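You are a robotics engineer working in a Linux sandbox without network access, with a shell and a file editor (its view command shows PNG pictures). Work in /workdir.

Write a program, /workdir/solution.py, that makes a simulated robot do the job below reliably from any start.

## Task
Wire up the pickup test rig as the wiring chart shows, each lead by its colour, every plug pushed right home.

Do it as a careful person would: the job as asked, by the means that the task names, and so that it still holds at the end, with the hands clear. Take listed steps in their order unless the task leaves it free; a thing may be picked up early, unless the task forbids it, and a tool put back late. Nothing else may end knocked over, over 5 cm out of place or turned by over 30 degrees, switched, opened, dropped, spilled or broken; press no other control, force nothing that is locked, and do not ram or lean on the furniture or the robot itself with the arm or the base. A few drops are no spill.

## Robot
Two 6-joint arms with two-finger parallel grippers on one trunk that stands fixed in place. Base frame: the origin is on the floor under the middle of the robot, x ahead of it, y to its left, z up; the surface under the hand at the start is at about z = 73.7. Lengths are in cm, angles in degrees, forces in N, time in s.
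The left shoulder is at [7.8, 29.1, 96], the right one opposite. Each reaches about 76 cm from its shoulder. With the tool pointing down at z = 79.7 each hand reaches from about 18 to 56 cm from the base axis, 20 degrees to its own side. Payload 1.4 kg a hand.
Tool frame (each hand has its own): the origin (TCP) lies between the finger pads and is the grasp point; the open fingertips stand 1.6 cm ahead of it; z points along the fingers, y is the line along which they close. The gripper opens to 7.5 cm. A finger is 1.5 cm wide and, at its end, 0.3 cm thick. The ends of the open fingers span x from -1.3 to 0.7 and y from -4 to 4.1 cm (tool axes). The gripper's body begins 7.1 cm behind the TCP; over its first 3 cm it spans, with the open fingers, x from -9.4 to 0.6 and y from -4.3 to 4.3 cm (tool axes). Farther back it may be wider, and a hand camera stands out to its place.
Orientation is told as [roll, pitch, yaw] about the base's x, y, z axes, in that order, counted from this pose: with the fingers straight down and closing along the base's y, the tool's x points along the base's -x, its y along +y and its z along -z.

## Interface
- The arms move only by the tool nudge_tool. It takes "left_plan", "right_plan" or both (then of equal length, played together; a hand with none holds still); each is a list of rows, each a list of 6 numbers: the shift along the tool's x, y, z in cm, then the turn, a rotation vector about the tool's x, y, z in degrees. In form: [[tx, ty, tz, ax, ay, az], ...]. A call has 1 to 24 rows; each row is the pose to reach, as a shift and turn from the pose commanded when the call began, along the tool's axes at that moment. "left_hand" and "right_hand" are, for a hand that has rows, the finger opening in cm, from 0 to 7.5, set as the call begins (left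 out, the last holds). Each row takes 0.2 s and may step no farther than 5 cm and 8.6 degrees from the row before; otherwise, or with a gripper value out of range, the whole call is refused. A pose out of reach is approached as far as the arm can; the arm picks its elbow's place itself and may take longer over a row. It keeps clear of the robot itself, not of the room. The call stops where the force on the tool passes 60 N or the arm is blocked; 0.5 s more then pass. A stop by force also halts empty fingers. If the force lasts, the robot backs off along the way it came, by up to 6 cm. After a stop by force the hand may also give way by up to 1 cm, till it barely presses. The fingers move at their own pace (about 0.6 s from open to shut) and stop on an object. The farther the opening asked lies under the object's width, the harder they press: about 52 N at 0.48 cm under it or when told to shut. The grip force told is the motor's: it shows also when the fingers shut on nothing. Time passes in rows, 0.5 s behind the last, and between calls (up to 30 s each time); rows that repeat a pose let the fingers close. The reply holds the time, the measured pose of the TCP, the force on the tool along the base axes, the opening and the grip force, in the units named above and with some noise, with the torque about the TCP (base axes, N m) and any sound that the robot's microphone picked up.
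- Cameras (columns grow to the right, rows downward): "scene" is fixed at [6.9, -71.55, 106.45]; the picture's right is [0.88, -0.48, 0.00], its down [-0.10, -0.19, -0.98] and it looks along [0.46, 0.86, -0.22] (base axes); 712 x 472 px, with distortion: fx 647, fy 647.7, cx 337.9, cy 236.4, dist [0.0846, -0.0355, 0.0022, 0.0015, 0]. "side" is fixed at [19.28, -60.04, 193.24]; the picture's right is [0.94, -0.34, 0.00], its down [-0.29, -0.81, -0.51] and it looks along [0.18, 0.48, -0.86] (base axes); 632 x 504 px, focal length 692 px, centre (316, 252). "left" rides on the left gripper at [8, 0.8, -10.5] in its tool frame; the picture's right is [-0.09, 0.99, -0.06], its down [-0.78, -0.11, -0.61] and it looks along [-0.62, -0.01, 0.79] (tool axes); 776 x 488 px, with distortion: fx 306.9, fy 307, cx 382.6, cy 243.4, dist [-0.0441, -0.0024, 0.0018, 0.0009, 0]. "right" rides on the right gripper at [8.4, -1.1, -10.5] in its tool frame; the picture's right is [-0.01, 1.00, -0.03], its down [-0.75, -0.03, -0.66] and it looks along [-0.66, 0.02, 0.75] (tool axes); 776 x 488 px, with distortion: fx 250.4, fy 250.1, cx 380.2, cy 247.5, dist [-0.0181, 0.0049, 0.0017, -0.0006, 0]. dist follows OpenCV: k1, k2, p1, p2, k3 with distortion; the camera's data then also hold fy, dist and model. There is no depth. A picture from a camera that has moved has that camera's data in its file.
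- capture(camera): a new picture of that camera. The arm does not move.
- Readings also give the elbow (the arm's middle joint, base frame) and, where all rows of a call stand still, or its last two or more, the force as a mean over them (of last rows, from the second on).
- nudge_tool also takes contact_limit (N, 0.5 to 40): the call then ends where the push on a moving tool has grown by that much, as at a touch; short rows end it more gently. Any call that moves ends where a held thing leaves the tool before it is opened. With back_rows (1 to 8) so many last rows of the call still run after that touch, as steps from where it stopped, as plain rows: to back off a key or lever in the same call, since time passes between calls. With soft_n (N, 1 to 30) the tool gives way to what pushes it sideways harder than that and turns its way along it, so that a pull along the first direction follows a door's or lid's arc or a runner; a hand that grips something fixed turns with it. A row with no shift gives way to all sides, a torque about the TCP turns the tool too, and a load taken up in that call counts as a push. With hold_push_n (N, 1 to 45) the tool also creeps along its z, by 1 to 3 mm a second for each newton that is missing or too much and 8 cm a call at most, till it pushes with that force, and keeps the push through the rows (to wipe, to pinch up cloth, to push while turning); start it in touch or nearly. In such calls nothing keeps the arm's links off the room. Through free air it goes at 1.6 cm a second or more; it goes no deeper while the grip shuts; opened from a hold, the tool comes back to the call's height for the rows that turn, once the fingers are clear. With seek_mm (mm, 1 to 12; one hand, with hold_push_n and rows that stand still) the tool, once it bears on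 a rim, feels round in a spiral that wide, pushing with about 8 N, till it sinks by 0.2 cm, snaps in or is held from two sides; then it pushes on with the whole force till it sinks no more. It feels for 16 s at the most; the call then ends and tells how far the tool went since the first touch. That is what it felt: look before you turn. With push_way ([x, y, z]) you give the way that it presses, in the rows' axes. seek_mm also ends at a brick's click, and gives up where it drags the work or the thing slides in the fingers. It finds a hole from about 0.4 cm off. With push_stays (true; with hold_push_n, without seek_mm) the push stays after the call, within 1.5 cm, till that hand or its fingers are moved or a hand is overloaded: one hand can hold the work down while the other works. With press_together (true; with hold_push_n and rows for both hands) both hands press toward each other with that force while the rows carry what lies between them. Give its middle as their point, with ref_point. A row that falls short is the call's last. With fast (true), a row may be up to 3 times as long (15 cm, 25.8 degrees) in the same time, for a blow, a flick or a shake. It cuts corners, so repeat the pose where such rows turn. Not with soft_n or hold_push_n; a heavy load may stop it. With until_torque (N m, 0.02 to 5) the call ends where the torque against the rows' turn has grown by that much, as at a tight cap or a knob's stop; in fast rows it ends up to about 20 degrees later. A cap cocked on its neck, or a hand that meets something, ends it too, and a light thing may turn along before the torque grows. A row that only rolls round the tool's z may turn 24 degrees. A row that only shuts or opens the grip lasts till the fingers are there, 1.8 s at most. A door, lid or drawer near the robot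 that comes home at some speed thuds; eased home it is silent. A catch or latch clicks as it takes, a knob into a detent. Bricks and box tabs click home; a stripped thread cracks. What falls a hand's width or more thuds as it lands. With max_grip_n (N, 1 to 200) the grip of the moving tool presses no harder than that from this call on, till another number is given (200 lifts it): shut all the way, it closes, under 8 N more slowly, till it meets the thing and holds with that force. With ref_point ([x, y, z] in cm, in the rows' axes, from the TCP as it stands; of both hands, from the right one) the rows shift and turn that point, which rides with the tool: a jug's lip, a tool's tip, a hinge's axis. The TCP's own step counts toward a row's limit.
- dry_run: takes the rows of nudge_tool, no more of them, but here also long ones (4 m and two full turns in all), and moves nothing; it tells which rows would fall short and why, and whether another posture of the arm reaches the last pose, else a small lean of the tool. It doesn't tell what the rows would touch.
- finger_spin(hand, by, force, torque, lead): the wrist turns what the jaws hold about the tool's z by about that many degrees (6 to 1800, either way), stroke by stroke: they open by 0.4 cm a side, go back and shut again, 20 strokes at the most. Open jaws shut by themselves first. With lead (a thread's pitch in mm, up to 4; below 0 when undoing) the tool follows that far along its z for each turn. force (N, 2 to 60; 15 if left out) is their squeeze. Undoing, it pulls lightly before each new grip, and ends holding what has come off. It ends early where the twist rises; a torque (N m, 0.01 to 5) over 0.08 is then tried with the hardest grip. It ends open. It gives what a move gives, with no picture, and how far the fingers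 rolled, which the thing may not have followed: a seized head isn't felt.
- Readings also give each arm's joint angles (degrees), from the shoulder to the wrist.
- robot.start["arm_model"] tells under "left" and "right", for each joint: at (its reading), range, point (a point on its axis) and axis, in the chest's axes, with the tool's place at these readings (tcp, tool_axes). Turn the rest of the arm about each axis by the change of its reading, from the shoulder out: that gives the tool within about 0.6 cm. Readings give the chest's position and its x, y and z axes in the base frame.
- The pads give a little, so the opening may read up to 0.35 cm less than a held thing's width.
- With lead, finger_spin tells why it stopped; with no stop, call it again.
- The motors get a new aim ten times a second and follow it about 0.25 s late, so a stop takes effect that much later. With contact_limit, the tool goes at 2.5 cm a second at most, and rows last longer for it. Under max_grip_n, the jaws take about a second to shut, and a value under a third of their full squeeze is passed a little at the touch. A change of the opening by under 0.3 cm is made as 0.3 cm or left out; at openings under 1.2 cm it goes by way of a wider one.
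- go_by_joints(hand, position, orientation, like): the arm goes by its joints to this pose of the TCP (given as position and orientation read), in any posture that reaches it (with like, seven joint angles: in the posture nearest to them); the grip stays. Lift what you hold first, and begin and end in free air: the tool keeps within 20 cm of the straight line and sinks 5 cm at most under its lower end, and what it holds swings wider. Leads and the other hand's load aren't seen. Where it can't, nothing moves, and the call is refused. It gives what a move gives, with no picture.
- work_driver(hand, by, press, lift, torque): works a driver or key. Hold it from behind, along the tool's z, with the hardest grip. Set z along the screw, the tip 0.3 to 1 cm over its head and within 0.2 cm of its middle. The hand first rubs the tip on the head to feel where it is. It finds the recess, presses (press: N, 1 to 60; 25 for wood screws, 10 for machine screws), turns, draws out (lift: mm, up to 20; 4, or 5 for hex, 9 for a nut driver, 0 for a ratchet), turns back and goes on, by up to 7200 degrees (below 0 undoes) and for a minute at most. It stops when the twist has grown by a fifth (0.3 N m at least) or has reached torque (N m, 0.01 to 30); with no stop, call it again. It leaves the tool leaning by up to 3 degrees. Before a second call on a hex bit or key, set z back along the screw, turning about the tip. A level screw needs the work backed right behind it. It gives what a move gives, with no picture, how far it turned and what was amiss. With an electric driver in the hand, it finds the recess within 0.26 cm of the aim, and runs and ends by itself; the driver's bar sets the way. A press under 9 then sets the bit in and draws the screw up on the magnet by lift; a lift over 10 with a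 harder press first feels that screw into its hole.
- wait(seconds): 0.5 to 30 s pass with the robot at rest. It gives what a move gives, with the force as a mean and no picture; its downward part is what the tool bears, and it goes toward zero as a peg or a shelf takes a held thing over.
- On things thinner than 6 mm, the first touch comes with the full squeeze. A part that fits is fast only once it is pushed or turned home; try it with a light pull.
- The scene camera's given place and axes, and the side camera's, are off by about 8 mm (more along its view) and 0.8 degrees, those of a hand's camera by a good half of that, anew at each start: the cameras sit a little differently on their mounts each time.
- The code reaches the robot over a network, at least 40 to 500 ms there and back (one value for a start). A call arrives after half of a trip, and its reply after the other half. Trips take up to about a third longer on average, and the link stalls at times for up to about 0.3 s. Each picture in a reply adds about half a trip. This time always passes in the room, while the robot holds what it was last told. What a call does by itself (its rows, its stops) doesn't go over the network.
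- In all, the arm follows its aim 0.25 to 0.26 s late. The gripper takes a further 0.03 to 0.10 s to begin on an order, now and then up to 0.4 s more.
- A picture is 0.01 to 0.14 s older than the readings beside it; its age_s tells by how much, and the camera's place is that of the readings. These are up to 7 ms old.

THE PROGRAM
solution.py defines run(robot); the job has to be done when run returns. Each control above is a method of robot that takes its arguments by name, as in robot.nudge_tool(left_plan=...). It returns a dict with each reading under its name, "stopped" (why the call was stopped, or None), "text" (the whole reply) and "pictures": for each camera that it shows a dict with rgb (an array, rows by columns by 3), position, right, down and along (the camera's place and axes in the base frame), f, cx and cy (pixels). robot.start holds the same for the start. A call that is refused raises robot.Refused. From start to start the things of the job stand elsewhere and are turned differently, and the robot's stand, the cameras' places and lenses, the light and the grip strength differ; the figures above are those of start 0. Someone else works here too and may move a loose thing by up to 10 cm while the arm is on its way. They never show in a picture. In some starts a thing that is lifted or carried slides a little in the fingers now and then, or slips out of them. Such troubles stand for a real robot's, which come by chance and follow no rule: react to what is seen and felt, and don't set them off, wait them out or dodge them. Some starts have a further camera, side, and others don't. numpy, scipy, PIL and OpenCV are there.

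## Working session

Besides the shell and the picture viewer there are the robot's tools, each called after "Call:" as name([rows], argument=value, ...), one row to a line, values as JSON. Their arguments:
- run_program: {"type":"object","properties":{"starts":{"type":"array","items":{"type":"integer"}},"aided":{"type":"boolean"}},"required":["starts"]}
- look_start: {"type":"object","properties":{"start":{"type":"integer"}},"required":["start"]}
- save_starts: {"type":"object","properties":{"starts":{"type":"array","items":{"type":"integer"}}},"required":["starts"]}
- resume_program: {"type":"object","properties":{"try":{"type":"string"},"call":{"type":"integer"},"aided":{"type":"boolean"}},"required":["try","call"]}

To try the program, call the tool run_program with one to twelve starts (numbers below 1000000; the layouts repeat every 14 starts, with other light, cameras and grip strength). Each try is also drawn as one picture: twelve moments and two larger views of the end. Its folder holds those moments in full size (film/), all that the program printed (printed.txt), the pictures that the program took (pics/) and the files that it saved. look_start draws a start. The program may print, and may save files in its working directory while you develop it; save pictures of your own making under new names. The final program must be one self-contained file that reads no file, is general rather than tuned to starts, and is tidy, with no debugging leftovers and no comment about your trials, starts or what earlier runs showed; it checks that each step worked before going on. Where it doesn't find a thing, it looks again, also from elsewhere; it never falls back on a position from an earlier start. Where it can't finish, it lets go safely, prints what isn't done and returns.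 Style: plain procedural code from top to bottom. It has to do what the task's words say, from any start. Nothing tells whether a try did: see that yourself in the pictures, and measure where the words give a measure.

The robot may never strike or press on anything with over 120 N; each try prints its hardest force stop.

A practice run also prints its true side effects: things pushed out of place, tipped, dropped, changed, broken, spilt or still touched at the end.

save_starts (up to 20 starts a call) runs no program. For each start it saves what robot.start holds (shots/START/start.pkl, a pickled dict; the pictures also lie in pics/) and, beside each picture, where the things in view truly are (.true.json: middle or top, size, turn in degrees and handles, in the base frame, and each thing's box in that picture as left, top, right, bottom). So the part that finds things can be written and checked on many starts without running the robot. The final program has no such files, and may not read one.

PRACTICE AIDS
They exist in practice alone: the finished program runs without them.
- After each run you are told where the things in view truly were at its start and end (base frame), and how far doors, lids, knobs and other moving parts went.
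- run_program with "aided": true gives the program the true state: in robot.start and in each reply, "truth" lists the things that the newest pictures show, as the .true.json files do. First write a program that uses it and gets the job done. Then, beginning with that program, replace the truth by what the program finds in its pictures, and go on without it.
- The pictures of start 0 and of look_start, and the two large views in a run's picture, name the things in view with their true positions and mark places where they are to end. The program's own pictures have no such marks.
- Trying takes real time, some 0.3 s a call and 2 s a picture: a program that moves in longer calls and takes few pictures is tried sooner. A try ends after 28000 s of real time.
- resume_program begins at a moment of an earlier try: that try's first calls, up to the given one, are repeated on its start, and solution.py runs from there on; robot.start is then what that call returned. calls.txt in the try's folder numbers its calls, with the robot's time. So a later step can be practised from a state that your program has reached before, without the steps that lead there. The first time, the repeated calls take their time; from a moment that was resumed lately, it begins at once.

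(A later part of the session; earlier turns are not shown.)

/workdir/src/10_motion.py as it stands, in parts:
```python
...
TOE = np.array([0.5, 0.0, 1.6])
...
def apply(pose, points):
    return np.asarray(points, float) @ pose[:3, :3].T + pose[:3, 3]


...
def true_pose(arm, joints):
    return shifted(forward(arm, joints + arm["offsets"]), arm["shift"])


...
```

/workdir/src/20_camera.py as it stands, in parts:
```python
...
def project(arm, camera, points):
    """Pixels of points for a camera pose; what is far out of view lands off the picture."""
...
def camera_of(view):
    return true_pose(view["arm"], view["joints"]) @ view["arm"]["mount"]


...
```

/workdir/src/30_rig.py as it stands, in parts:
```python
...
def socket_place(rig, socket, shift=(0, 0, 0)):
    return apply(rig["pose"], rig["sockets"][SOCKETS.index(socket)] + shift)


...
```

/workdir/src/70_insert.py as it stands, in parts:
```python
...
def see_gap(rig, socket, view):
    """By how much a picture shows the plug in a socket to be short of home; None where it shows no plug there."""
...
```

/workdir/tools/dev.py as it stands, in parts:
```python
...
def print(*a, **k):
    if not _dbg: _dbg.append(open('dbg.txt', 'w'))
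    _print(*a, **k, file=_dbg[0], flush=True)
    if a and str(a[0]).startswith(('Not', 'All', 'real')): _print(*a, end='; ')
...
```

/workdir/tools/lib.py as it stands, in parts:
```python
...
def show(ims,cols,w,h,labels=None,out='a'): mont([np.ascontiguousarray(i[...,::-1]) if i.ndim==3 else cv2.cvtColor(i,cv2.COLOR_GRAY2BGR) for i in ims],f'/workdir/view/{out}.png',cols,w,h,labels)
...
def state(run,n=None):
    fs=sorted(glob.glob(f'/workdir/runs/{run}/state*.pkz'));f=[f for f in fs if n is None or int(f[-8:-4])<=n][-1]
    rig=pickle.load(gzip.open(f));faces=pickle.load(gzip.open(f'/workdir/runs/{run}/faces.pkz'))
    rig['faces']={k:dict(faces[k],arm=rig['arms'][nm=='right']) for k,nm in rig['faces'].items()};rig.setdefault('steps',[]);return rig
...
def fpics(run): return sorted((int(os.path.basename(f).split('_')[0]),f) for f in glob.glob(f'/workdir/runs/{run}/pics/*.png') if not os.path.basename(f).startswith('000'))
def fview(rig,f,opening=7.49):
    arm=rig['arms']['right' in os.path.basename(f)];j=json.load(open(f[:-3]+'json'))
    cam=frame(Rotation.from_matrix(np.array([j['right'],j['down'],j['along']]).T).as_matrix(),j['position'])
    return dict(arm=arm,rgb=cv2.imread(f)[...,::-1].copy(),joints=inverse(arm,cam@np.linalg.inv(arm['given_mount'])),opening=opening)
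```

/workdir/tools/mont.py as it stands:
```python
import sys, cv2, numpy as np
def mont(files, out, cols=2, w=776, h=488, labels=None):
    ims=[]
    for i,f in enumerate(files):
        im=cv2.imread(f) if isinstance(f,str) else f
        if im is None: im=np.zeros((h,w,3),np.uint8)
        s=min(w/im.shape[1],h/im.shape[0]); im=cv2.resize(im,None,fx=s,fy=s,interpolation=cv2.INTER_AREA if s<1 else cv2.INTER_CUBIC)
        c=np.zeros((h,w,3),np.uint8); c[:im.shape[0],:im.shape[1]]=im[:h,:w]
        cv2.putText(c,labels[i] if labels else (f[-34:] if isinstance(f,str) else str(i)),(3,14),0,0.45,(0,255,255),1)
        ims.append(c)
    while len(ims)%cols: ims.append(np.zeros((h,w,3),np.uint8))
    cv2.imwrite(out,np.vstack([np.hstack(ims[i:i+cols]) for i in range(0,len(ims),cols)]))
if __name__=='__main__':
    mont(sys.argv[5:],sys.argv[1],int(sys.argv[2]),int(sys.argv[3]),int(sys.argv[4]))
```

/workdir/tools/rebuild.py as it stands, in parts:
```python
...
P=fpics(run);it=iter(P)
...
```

Call:
run_program(starts=[200,201,202,203,204,205,206,207,208,209])

```text
start 200: the program ran to its end; ended at 1730 s after 1140 calls; force stops 0; side effects: none; picture: runs/038_start200/film.png
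truly, at the start (base frame, cm): red lead middle [35.7, 37.8, 74.8]; red jack plug middle [26.1, 37.3, 74.5], turned 73.0 degrees; red jack plug middle [26.3, 40.4, 74.5], turned 108.0 degrees; yellow lead middle [28.6, -29.6, 74.3]; yellow jack plug middle [22.2, -19.6, 74.5], turned -94.0 degrees; yellow jack plug middle [27.7, -15.4, 74.5], turned 23.0 degrees; green lead middle [28.9, -17.6, 74.3]; green jack plug middle [23.2, -2.5, 74.5], turned 19.0 degrees; green jack plug middle [29.4, 2.6, 74.5], turned 19.0 degrees; blue lead middle [34.6, 28.2, 74.4]; blue jack plug middle [24.9, 29.1, 74.6], turned 32.0 degrees; blue jack plug middle [24.0, 34.7, 74.6], turned 83.0 degrees; white lead middle [36.3, 23.9, 74.5]; white jack plug middle [27.5, 16.3, 74.6], turned 123.0 degrees; white jack plug middle [25.3, 19.6, 74.6], turned 123.0 degrees; cream pickup box middle [30.6, 55.6, 75.7], turned -112.0 degrees
truly, at the end (base frame, cm): red lead middle [37.9, 14.6, 75.9]; red jack plug middle [45.1, 7.6, 78.1], turned -95.0 degrees; red jack plug middle [46.3, 19.6, 78.1], turned -93.0 degrees; yellow lead middle [35.5, 11.8, 75.6]; yellow jack plug middle [44.7, 2.9, 78.1], turned 80.0 degrees; yellow jack plug middle [46.9, 25.6, 78.1], turned -97.0 degrees; green lead middle [32.0, 14.5, 75.2]; green jack plug middle [44.2, -1.7, 78.1], turned -95.0 degrees; green jack plug middle [47.5, 31.5, 78.1], turned -93.0 degrees; blue lead middle [36.4, -15.3, 76.7]; blue jack plug middle [43.2, -17.6, 78.1], turned -95.0 degrees; blue jack plug middle [44.2, -7.7, 78.2], turned -96.0 degrees; white lead middle [35.2, -23.6, 76.2]; white jack plug middle [42.7, -23.0, 78.1], turned -94.0 degrees; white jack plug middle [41.5, -33.2, 78.1], turned -95.0 degrees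; cream pickup box middle [30.6, 55.6, 75.7], turned -112.0 degrees
All ten plugs are home.

start 201: the program ran to its end; ended at 1824 s after 1305 calls; force stops 0; side effects: none; picture: runs/038_start201/film.png
truly, at the start (base frame, cm): red lead middle [37.0, 32.7, 75.4]; red jack plug middle [25.9, 34.2, 75.5], turned 79.0 degrees; red jack plug middle [29.1, 35.6, 75.4], turned 85.0 degrees; yellow lead middle [33.9, -34.7, 75.2]; yellow jack plug middle [40.3, -22.2, 75.4], turned -39.0 degrees; yellow jack plug middle [43.4, -24.7, 75.4], turned -37.0 degrees; green lead middle [29.0, -20.9, 75.1]; green jack plug middle [29.3, -2.9, 75.4], turned -2.0 degrees; green jack plug middle [36.5, -6.0, 75.4], turned -73.0 degrees; blue lead middle [37.3, 22.5, 75.5]; blue jack plug middle [24.4, 21.9, 75.6], turned 89.0 degrees; blue jack plug middle [27.8, 27.2, 75.6], turned 75.0 degrees; white lead middle [42.2, 5.5, 75.5]; white jack plug middle [29.8, 6.0, 75.6], turned 70.0 degrees; white jack plug middle [34.4, 15.6, 75.6], turned 51.0 degrees
truly, at the end (base frame, cm): red lead middle [44.1, 8.9, 77.0]; red jack plug middle [51.5, 1.9, 79.1], turned -95.0 degrees; red jack plug middle [52.5, 13.8, 79.0], turned -94.0 degrees; yellow lead middle [40.0, 8.6, 76.2]; yellow jack plug middle [51.0, -2.8, 79.1], turned -91.0 degrees; yellow jack plug middle [53.1, 19.8, 79.0], turned -105.0 degrees; green lead middle [36.9, 7.4, 76.0]; green jack plug middle [53.6, 25.8, 79.1], turned -94.0 degrees; green jack plug middle [50.6, -7.5, 79.1], turned -92.0 degrees; blue lead middle [45.9, -17.5, 78.6]; blue jack plug middle [49.7, -23.4, 79.1], turned 85.0 degrees; blue jack plug middle [50.5, -13.4, 79.1], turned -94.0 degrees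; white lead middle [40.8, -34.0, 76.9]; white jack plug middle [48.3, -39.0, 79.1], turned -96.0 degrees; white jack plug middle [49.2, -28.8, 79.1], turned 81.0 degrees; cream pickup box middle [37.0, 50.7, 76.7], turned -125.0 degrees
All ten plugs are home.

start 202: the program ran to its end; ended at 2085 s after 1334 calls; force stops 0; side effects: none; picture: runs/038_start202/film.png
truly, at the start (base frame, cm): red lead middle [26.5, 44.9, 75.4]; red jack plug middle [15.9, 46.6, 75.6], turned 74.0 degrees; red jack plug middle [18.5, 48.9, 75.5], turned 84.0 degrees; yellow lead middle [31.3, -15.3, 75.4]; yellow jack plug middle [33.1, -0.9, 75.5], turned -11.0 degrees; yellow jack plug middle [34.0, -2.7, 75.5], turned -2.0 degrees; green lead middle [24.3, -7.7, 75.2]; green jack plug middle [16.5, 6.1, 75.5], turned 2.0 degrees; green jack plug middle [20.4, 12.0, 75.5], turned 41.0 degrees; blue lead middle [32.9, 34.8, 75.8]; blue jack plug middle [19.6, 36.6, 75.7], turned 76.0 degrees; blue jack plug middle [25.3, 39.3, 75.7], turned 61.0 degrees; white lead middle [33.0, 26.1, 75.8]; white jack plug middle [22.8, 23.2, 75.7], turned 62.0 degrees; white jack plug middle [21.4, 32.6, 75.7], turned 74.0 degrees
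truly, at the end (base frame, cm): red lead middle [36.3, 23.9, 77.2]; red jack plug middle [44.2, 16.9, 79.2], turned 89.0 degrees; red jack plug middle [44.4, 28.9, 79.2], turned -90.0 degrees; yellow lead middle [39.5, 17.1, 78.1]; yellow jack plug middle [44.5, 34.9, 79.2], turned -90.0 degrees; yellow jack plug middle [44.1, 12.2, 79.2], turned -90.0 degrees; green lead middle [34.8, 23.0, 76.3]; green jack plug middle [44.0, 7.5, 79.1], turned -82.0 degrees; green jack plug middle [44.6, 40.9, 79.2], turned -89.0 degrees; blue lead middle [37.5, -1.1, 77.7]; blue jack plug middle [44.4, 1.6, 79.2], turned -90.0 degrees; blue jack plug middle [44.3, -8.4, 79.2], turned -91.0 degrees; white lead middle [34.0, -17.2, 77.8]; white jack plug middle [44.0, -24.1, 79.2], turned -90.0 degrees; white jack plug middle [44.2, -13.8, 79.2], turned -91.0 degrees; cream pickup box middle [26.9, 63.7, 76.7], turned -97.0 degrees
All ten plugs are home.

start 203: the program ran to its end; ended at 1645 s after 1145 calls; force stops 0; side effects: none; picture: runs/038_start203/film.png
truly, at the start (base frame, cm): red lead middle [30.6, 39.1, 74.0]; red jack plug middle [20.3, 43.5, 73.8], turned 60.0 degrees; red jack plug middle [24.2, 43.4, 73.8], turned 87.0 degrees; yellow lead middle [26.0, -12.0, 73.8]; yellow jack plug middle [28.2, 1.8, 73.8], turned -17.0 degrees; yellow jack plug middle [32.1, 0.5, 73.8], turned -17.0 degrees; green lead middle [23.1, -23.6, 73.5]; green jack plug middle [24.9, -5.5, 73.8], turned -10.0 degrees; green jack plug middle [28.9, -6.2, 73.8], turned -10.0 degrees; blue lead middle [36.8, 30.6, 74.2]; blue jack plug middle [26.4, 26.5, 74.0], turned 97.0 degrees; blue jack plug middle [26.3, 34.2, 74.0], turned 41.0 degrees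; white lead middle [38.5, 19.3, 74.3]; white jack plug middle [26.8, 13.0, 74.0], turned 105.0 degrees; white jack plug middle [29.5, 22.0, 74.0], turned 162.0 degrees; cream pickup box middle [29.9, 57.3, 75.1], turned -143.0 degrees
truly, at the end (base frame, cm): red lead middle [40.5, 16.6, 75.3]; red jack plug middle [48.1, 22.8, 77.5], turned 87.0 degrees; red jack plug middle [47.7, 10.8, 77.5], turned -88.0 degrees; yellow lead middle [44.6, 23.5, 76.6]; yellow jack plug middle [47.5, 6.1, 77.5], turned -92.0 degrees; yellow jack plug middle [48.4, 28.8, 77.4], turned 82.0 degrees; green lead middle [37.8, 19.4, 74.8]; green jack plug middle [47.3, 1.4, 77.5], turned -91.0 degrees; green jack plug middle [48.6, 34.8, 77.4], turned -84.0 degrees; blue lead middle [39.9, -7.4, 75.2]; blue jack plug middle [47.2, -14.5, 77.5], turned 88.0 degrees; blue jack plug middle [47.6, -4.5, 77.5], turned 87.0 degrees; white lead middle [37.7, -22.3, 75.6]; white jack plug middle [47.0, -19.9, 77.5], turned -91.0 degrees; white jack plug middle [46.6, -30.2, 77.5], turned -78.0 degrees; cream pickup box middle [29.9, 57.3, 75.1], turned -143.0 degrees
All ten plugs are home.

start 204: the program ran to its end; ended at 2437 s after 1520 calls; force stops 0; side effects: none; picture: runs/038_start204/film.png
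truly, at the start (base frame, cm): red lead middle [36.8, 53.7, 75.4]; red jack plug middle [28.2, 50.4, 75.3], turned 93.0 degrees; red jack plug middle [26.3, 52.7, 75.3], turned 99.0 degrees; yellow lead middle [39.6, -4.0, 75.0]; yellow jack plug middle [29.6, 6.2, 75.3], turned 30.0 degrees; yellow jack plug middle [33.1, 8.1, 75.3], turned 34.0 degrees; green lead middle [27.2, -4.6, 75.0]; green jack plug middle [19.7, 11.9, 75.3], turned -137.0 degrees; green jack plug middle [18.9, 6.5, 75.3], turned -29.0 degrees; blue lead middle [35.4, 39.6, 76.2]; blue jack plug middle [31.8, 42.2, 75.5], turned -78.0 degrees; blue jack plug middle [24.2, 45.9, 75.4], turned -157.0 degrees; white lead middle [35.5, 25.2, 75.5]; white jack plug middle [25.5, 23.8, 75.4], turned 66.0 degrees; white jack plug middle [23.4, 31.5, 75.4], turned 78.0 degrees; cream pickup box middle [32.1, 66.5, 76.4], turned -68.0 degrees
truly, at the end (base frame, cm): red lead middle [41.8, 24.4, 77.2]; red jack plug middle [48.1, 19.2, 78.9], turned -95.0 degrees; red jack plug middle [49.1, 31.1, 78.9], turned -95.0 degrees; yellow lead middle [38.4, 25.3, 76.2]; yellow jack plug middle [47.6, 14.5, 78.9], turned -95.0 degrees; yellow jack plug middle [49.6, 37.1, 78.9], turned -94.0 degrees; green lead middle [35.9, 21.7, 76.0]; green jack plug middle [50.1, 43.1, 78.9], turned 84.0 degrees; green jack plug middle [47.2, 9.8, 78.9], turned -90.0 degrees; blue lead middle [37.5, 1.0, 77.4]; blue jack plug middle [46.4, -6.1, 78.9], turned -93.0 degrees; blue jack plug middle [47.2, 3.9, 78.9], turned 81.0 degrees; white lead middle [41.0, -15.5, 77.1]; white jack plug middle [45.0, -21.7, 78.9], turned -95.0 degrees; white jack plug middle [45.9, -11.4, 78.9], turned -95.0 degrees; cream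 pickup box middle [32.1, 66.5, 76.4], turned -68.0 degrees
All ten plugs are home.

start 205: the program ran to its end; ended at 2114 s after 1269 calls; force stops 1, the hardest at 60 N; side effects: none; picture: runs/038_start205/film.png
truly, at the start (base frame, cm): red lead middle [29.3, 52.6, 74.3]; red jack plug middle [27.7, 44.8, 73.9], turned 142.0 degrees; red jack plug middle [19.9, 45.1, 73.9], turned 155.0 degrees; yellow lead middle [41.1, -16.2, 73.6]; yellow jack plug middle [30.7, -6.7, 73.9], turned 38.0 degrees; yellow jack plug middle [33.9, -4.3, 73.9], turned 38.0 degrees; green lead middle [22.4, -9.5, 73.8]; green jack plug middle [25.9, 9.1, 73.9], turned -179.0 degrees; green jack plug middle [24.8, 4.8, 73.9], turned -64.0 degrees; blue lead middle [32.1, 30.5, 74.0]; blue jack plug middle [20.4, 31.0, 74.0], turned 85.0 degrees; blue jack plug middle [23.6, 38.8, 74.0], turned 35.0 degrees; white lead middle [38.8, 29.0, 73.9]; white jack plug middle [26.8, 25.5, 74.0], turned 92.0 degrees; white jack plug middle [27.7, 31.7, 74.0], turned 92.0 degrees; cream pickup box middle [26.9, 64.8, 75.0], turned -37.0 degrees
truly, at the end (base frame, cm): red lead middle [39.7, 21.8, 75.4]; red jack plug middle [47.0, 16.7, 77.5], turned -89.0 degrees; red jack plug middle [47.0, 28.7, 77.5], turned -89.0 degrees; yellow lead middle [40.0, 25.3, 75.2]; yellow jack plug middle [47.0, 12.0, 77.5], turned -90.0 degrees; yellow jack plug middle [47.0, 34.6, 77.5], turned 89.0 degrees; green lead middle [34.1, 23.5, 74.6]; green jack plug middle [47.0, 7.3, 77.5], turned 86.0 degrees; green jack plug middle [47.0, 40.6, 77.5], turned -87.0 degrees; blue lead middle [38.3, -0.8, 76.2]; blue jack plug middle [47.4, 1.4, 77.5], turned -89.0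 degrees; blue jack plug middle [47.5, -8.6, 77.5], turned 90.0 degrees; white lead middle [37.7, -18.3, 76.4]; white jack plug middle [47.5, -14.0, 77.5], turned -89.0 degrees; white jack plug middle [47.5, -24.3, 77.5], turned 90.0 degrees; cream pickup box middle [26.9, 64.8, 75.0], turned -37.0 degrees
All ten plugs are home.

start 206: the program ran to its end; ended at 1243 s after 917 calls; force stops 0; side effects: none; picture: runs/038_start206/film.png
truly, at the start (base frame, cm): red lead middle [40.4, 18.2, 73.8]; red jack plug middle [30.6, 16.1, 73.9], turned 91.0 degrees; red jack plug middle [30.6, 20.1, 73.9], turned 92.0 degrees; yellow lead middle [29.5, -26.8, 73.7]; yellow jack plug middle [32.8, -13.2, 73.9], turned -22.0 degrees; yellow jack plug middle [36.5, -14.7, 73.9], turned -22.0 degrees; green lead middle [26.5, -48.5, 73.4]; green jack plug middle [27.8, -31.1, 74.0], turned -106.0 degrees; green jack plug middle [31.8, -31.0, 73.9], turned 173.0 degrees; blue lead middle [47.9, 25.4, 74.0]; blue jack plug middle [46.1, 25.3, 74.1], turned 19.0 degrees; blue jack plug middle [34.6, 33.6, 74.1], turned 41.0 degrees; white lead middle [50.7, 7.3, 74.7]; white jack plug middle [39.6, 13.4, 74.1], turned -125.0 degrees; white jack plug middle [41.8, 10.1, 74.1], turned 77.0 degrees
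truly, at the end (base frame, cm): red lead middle [51.0, 2.6, 76.0]; red jack plug middle [53.4, -0.4, 77.6], turned -94.0 degrees; red jack plug middle [54.3, 11.5, 77.6], turned -93.0 degrees; yellow lead middle [41.9, 5.3, 74.8]; yellow jack plug middle [54.8, 17.5, 77.6], turned -94.0 degrees; yellow jack plug middle [53.1, -5.1, 77.6], turned -94.0 degrees; green lead middle [40.4, 5.6, 74.9]; green jack plug middle [52.7, -9.8, 77.6], turned -93.0 degrees; green jack plug middle [55.3, 23.5, 77.6], turned -92.0 degrees; blue lead middle [45.5, -18.1, 75.4]; blue jack plug middle [52.0, -25.7, 77.6], turned -94.0 degrees; blue jack plug middle [52.8, -15.7, 77.6], turned 85.0 degrees; white lead middle [43.0, -33.2, 75.6]; white jack plug middle [50.8, -41.4, 77.6], turned -95.0 degrees; white jack plug middle [51.6, -31.1, 77.6], turned -94.0 degrees; cream pickup box middle [38.1, 48.4, 75.2], turned -64.0 degrees
All ten plugs are home.

start 207: the program ran to its end; ended at 1436 s after 861 calls; force stops 0; side effects: none; picture: runs/038_start207/film.png
truly, at the start (base frame, cm): red lead middle [39.6, 52.8, 75.7]; red jack plug middle [33.6, 44.3, 75.6], turned 133.0 degrees; red jack plug middle [31.4, 47.8, 75.5], turned 123.0 degrees; yellow lead middle [29.4, -14.5, 75.5]; yellow jack plug middle [31.8, -2.4, 75.5], turned -8.0 degrees; yellow jack plug middle [34.2, -0.3, 75.5], turned -18.0 degrees; green lead middle [28.0, -23.5, 75.2]; green jack plug middle [22.0, -6.0, 75.5], turned 32.0 degrees; green jack plug middle [28.4, -6.4, 75.5], turned -3.0 degrees; blue lead middle [34.3, 38.5, 75.6]; blue jack plug middle [27.0, 34.2, 75.7], turned 96.0 degrees; blue jack plug middle [20.2, 36.9, 75.7], turned 101.0 degrees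; white lead middle [39.0, 23.7, 75.7]; white jack plug middle [28.7, 17.1, 75.7], turned 86.0 degrees; white jack plug middle [28.3, 22.8, 75.7], turned 116.0 degrees; cream pickup box middle [28.3, 64.5, 76.7], turned -49.0 degrees
truly, at the end (base frame, cm): red lead middle [40.7, 22.4, 77.0]; red jack plug middle [48.0, 28.6, 79.2], turned -87.0 degrees; red jack plug middle [48.3, 16.7, 79.2], turned -86.0 degrees; yellow lead middle [36.2, 21.7, 76.4]; yellow jack plug middle [47.8, 34.6, 79.2], turned -88.0 degrees; yellow jack plug middle [48.4, 12.0, 79.2], turned -88.0 degrees; green lead middle [36.8, 17.9, 76.6]; green jack plug middle [48.5, 7.3, 79.2], turned -87.0 degrees; green jack plug middle [47.7, 40.6, 79.2], turned -88.0 degrees; blue lead middle [41.8, 0.1, 77.3]; blue jack plug middle [49.4, -8.6, 79.2], turned 92.0 degrees; blue jack plug middle [49.2, 1.4, 79.2], turned -89.0 degrees; white lead middle [42.6, -16.8, 77.0]; white jack plug middle [49.6, -14.0, 79.2], turned -86.0 degrees; white jack plug middle [49.8, -24.3, 79.2], turned 91.0 degrees; cream pickup box middle [28.3, 64.5, 76.7], turned -49.0 degrees
All ten plugs are home.

start 208: the program ran to its end; ended at 1448 s after 957 calls; force stops 0; side effects: none; picture: runs/038_start208/film.png
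truly, at the start (base frame, cm): red lead middle [34.0, 45.1, 75.3]; red jack plug middle [24.8, 43.9, 75.2], turned 80.0 degrees; red jack plug middle [23.7, 46.1, 75.2], turned 94.0 degrees; yellow lead middle [38.5, -15.9, 75.1]; yellow jack plug middle [36.5, -6.8, 75.2], turned 1.0 degrees; yellow jack plug middle [35.3, 0.1, 75.2], turned -19.0 degrees; green lead middle [29.1, -13.9, 75.1]; green jack plug middle [24.8, -3.0, 75.2], turned 71.0 degrees; green jack plug middle [27.9, 4.2, 75.2], turned -27.0 degrees; blue lead middle [31.7, 37.3, 75.5]; blue jack plug middle [19.4, 34.1, 75.3], turned 126.0 degrees; blue jack plug middle [25.7, 38.3, 75.3], turned -109.0 degrees; white lead middle [36.2, 24.2, 75.1]; white jack plug middle [24.6, 24.9, 75.3], turned 83.0 degrees; white jack plug middle [26.0, 30.7, 75.3], turned 58.0 degrees
truly, at the end (base frame, cm): red lead middle [40.9, 22.2, 77.0]; red jack plug middle [49.6, 17.1, 78.8], turned -83.0 degrees; red jack plug middle [48.4, 29.0, 78.8], turned -84.0 degrees; yellow lead middle [37.1, 21.3, 76.1]; yellow jack plug middle [47.7, 35.0, 78.8], turned -84.0 degrees; yellow jack plug middle [50.1, 12.4, 78.8], turned -82.0 degrees; green lead middle [37.2, 22.1, 75.6]; green jack plug middle [47.1, 40.9, 78.8], turned -74.0 degrees; green jack plug middle [50.6, 7.8, 78.8], turned -82.0 degrees; blue lead middle [42.5, -2.0, 76.4]; blue jack plug middle [51.7, 1.9, 78.8], turned -83.0 degrees; blue jack plug middle [52.8, -8.0, 78.8], turned 95.0 degrees; white lead middle [47.0, -17.0, 77.2]; white jack plug middle [53.4, -13.4, 78.8], turned -84.0 degrees; white jack plug middle [54.4, -23.6, 78.8], turned -35.0 degrees; cream pickup box middle [26.3, 61.3, 76.3], turned -78.0 degrees
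All ten plugs are home.

start 209: the program ran to its end; ended at 2086 s after 1152 calls; force stops 1, the hardest at 60 N; side effects: none; picture: runs/038_start209/film.png
truly, at the start (base frame, cm): red lead middle [40.4, 52.7, 74.0]; red jack plug middle [34.5, 51.4, 73.8], turned 132.0 degrees; red jack plug middle [29.2, 51.0, 73.8], turned 75.0 degrees; yellow lead middle [25.0, -18.5, 73.6]; yellow jack plug middle [20.2, -7.6, 73.8], turned 15.0 degrees; yellow jack plug middle [34.3, -4.1, 73.8], turned -36.0 degrees; green lead middle [28.5, -16.0, 73.6]; green jack plug middle [23.0, 1.4, 73.8], turned 13.0 degrees; green jack plug middle [26.9, 2.2, 73.8], turned 13.0 degrees; blue lead middle [32.5, 44.0, 73.7]; blue jack plug middle [21.1, 41.9, 74.0], turned 95.0 degrees; blue jack plug middle [20.8, 46.0, 74.0], turned 93.0 degrees; white lead middle [38.7, 35.9, 74.0]; white jack plug middle [27.3, 29.3, 74.0], turned 111.0 degrees; white jack plug middle [27.8, 38.5, 74.0], turned 93.0 degrees; teal pickup box middle [36.9, 69.7, 75.1], turned -135.0 degrees
truly, at the end (base frame, cm): red lead middle [38.3, 28.2, 75.1]; red jack plug middle [45.8, 23.1, 77.5], turned -86.0 degrees; red jack plug middle [45.1, 35.1, 77.5], turned -86.0 degrees; yellow lead middle [37.2, 24.8, 74.9]; yellow jack plug middle [46.0, 18.5, 77.5], turned -86.0 degrees; yellow jack plug middle [44.8, 41.1, 77.5], turned -84.0 degrees; green lead middle [37.4, 28.3, 75.4]; green jack plug middle [44.4, 47.1, 77.4], turned 88.0 degrees; green jack plug middle [46.3, 13.8, 77.5], turned -87.0 degrees; blue lead middle [37.9, 2.7, 75.2]; blue jack plug middle [47.7, -2.1, 77.5], turned 94.0 degrees; blue jack plug middle [47.1, 7.9, 77.5], turned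 -87.0 degrees; white lead middle [45.4, -16.8, 75.8]; white jack plug middle [48.6, -17.8, 77.4], turned -87.0 degrees; white jack plug middle [48.0, -7.5, 77.5], turned -86.0 degrees; cream pickup box middle [23.2, 70.3, 75.1], turned -33.0 degrees
All ten plugs are home.
```

```bash
cd /workdir; cp solution.py exp/final_038.py; cp -r src exp/src_038; for s in 205 209; do echo $s; grep -n -i -E "stop|go_by" runs/038_start$s/calls.txt | head -20 | tr '\n' ';'; echo; done; head -3 runs/038_start205/calls.txt; ls runs/038_start205/film | tr '\n' ' '; ls shots | tr '\n' ' '
```

```text
205
1174:1174 1968.4 s go_by_joints;
209
220:220 386.4 s go_by_joints;
1 0.3 s dry_run
2 4.5 s nudge_tool
3 4.9 s dry_run
00_0s.png 01_56s.png 02_127s.png 03_200s.png 04_308s.png 05_473s.png 06_726s.png 07_893s.png 08_1099s.png 09_1355s.png 10_1756s.png 11_2114s.png 0 1 10 1001 103 104 106 11 12 123456 13 14 15 16 17 18 19 2 20002 234567 3 300003 345678 4 404040 5 55555 6 666661 7 777772 8 88883 9 999999 
```

Call:
save_starts(starts=[200])

```text
shots/200: start.pkl, pics/000_scene.true.json, pics/000_right.true.json, pics/000_left.true.json, pics/000_side.true.json
```

```bash
cd /workdir && sed -n 1160,1176p runs/038_start205/calls.txt | tr '\n' ';' | sed 's/nudge_tool/n/g'; echo; sed -n 208,222p runs/038_start209/calls.txt | tr '\n' ';' | sed 's/nudge_tool/n/g'; echo; OMP_NUM_THREADS=1 python3 tools/rebuild.py 038_start200 1100 white blue red yellow green && cat > /tmp/v.py <<'E'
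exec(open('/workdir/tools/lib.py').read())
rig=state('038_start200');P=fpics('038_start200');ims=[];lab=[]
for n,f in P:
    v=fview(rig,f,2.8);toe=apply(true_pose(v['arm'],v['joints']),TOE)
    for s in ('INPUT','tuner OUT'):
        if np.linalg.norm(toe-socket_place(rig,s,(-3.8,0,5)))<1.6 and v['arm'] is rig['faces'][s]['arm']:
            g=see_gap(rig,s,v);print(n,s,g,v['score'])
            if s=='INPUT':
                px=project(v['arm'],camera_of(v),socket_place(rig,s,(-1,0,0))[None,None])[0,0]
                ims.append(cv2.getRectSubPix(v['rgb'],(140,140),tuple(map(float,px)))[::-1,::-1]);lab.append(str(n))
print(P[-1]);show(ims,4,360,360,lab)
E
OMP_NUM_THREADS=1 python3 /tmp/v.py
```

```text
1160 1946.4 s n;1161 1946.8 s dry_run;1162 1948.8 s n;1163 1949.1 s capture;1164 1952.0 s n;1165 1952.3 s dry_run;1166 1955.6 s n;1167 1956.0 s capture;1168 1959.3 s n;1169 1961.2 s n;1170 1962.5 s n;1171 1963.9 s n;1172 1965.8 s n;1173 1967.4 s n;1174 1968.4 s go_by_joints;1175 1968.7 s dry_run;1176 1972.1 s n;
208 364.4 s capture;209 367.1 s n;210 367.8 s dry_run;211 371.2 s n;212 371.7 s capture;213 375.3 s n;214 377.3 s n;215 378.7 s n;216 380.1 s n;217 381.3 s n;218 383.4 s n;219 385.2 s n;220 386.4 s go_by_joints;221 386.9 s dry_run;222 390.4 s n;
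rig look left 8 0.06974552129728295 [45.02 -2.4  77.64 -5.72]
  view 4 0.29  view 6 0.17  view 4 0.41  view 8 0.4  view 7 0.4  view 7 0.31  view 6 0.25  view 4 0.17rig look right 10 0.10002938196113148 [45.76 -2.06 77.99 -4.06]
  view 6 0.16  view 6 0.32  view 8 0.39  view 8 0.36  view 8 0.3  view 7 0.22  view 5 0.28110 tuner OUT None (np.float64(0.2877764221211735), np.float64(0.15284618495731284))
113 INPUT None (np.float64(0.04087162486485596), np.float64(0.11357561344768474))
210 tuner OUT 0.5799999999999996 (np.float64(1.5912403126417063), np.float64(0.8308956358325598))
231 tuner OUT -0.14000000000000007 (np.float64(1.5400880457700548), np.float64(0.8340999771533084))
388 INPUT 0.7399999999999995 (np.float64(1.4522838247619365), np.float64(0.7572810640182602))
409 INPUT 0.01999999999999985 (np.float64(1.443649427838511), np.float64(0.8071467543881662))
1174 INPUT 0.05999999999999983 (np.float64(1.5055918072117482), np.float64(0.8247901957258006))
1177 tuner OUT -0.14000000000000007 (np.float64(1.601062818713923), np.float64(0.8740104357893989))
(1204, '/workdir/runs/038_start200/pics/1204_left.png')
```

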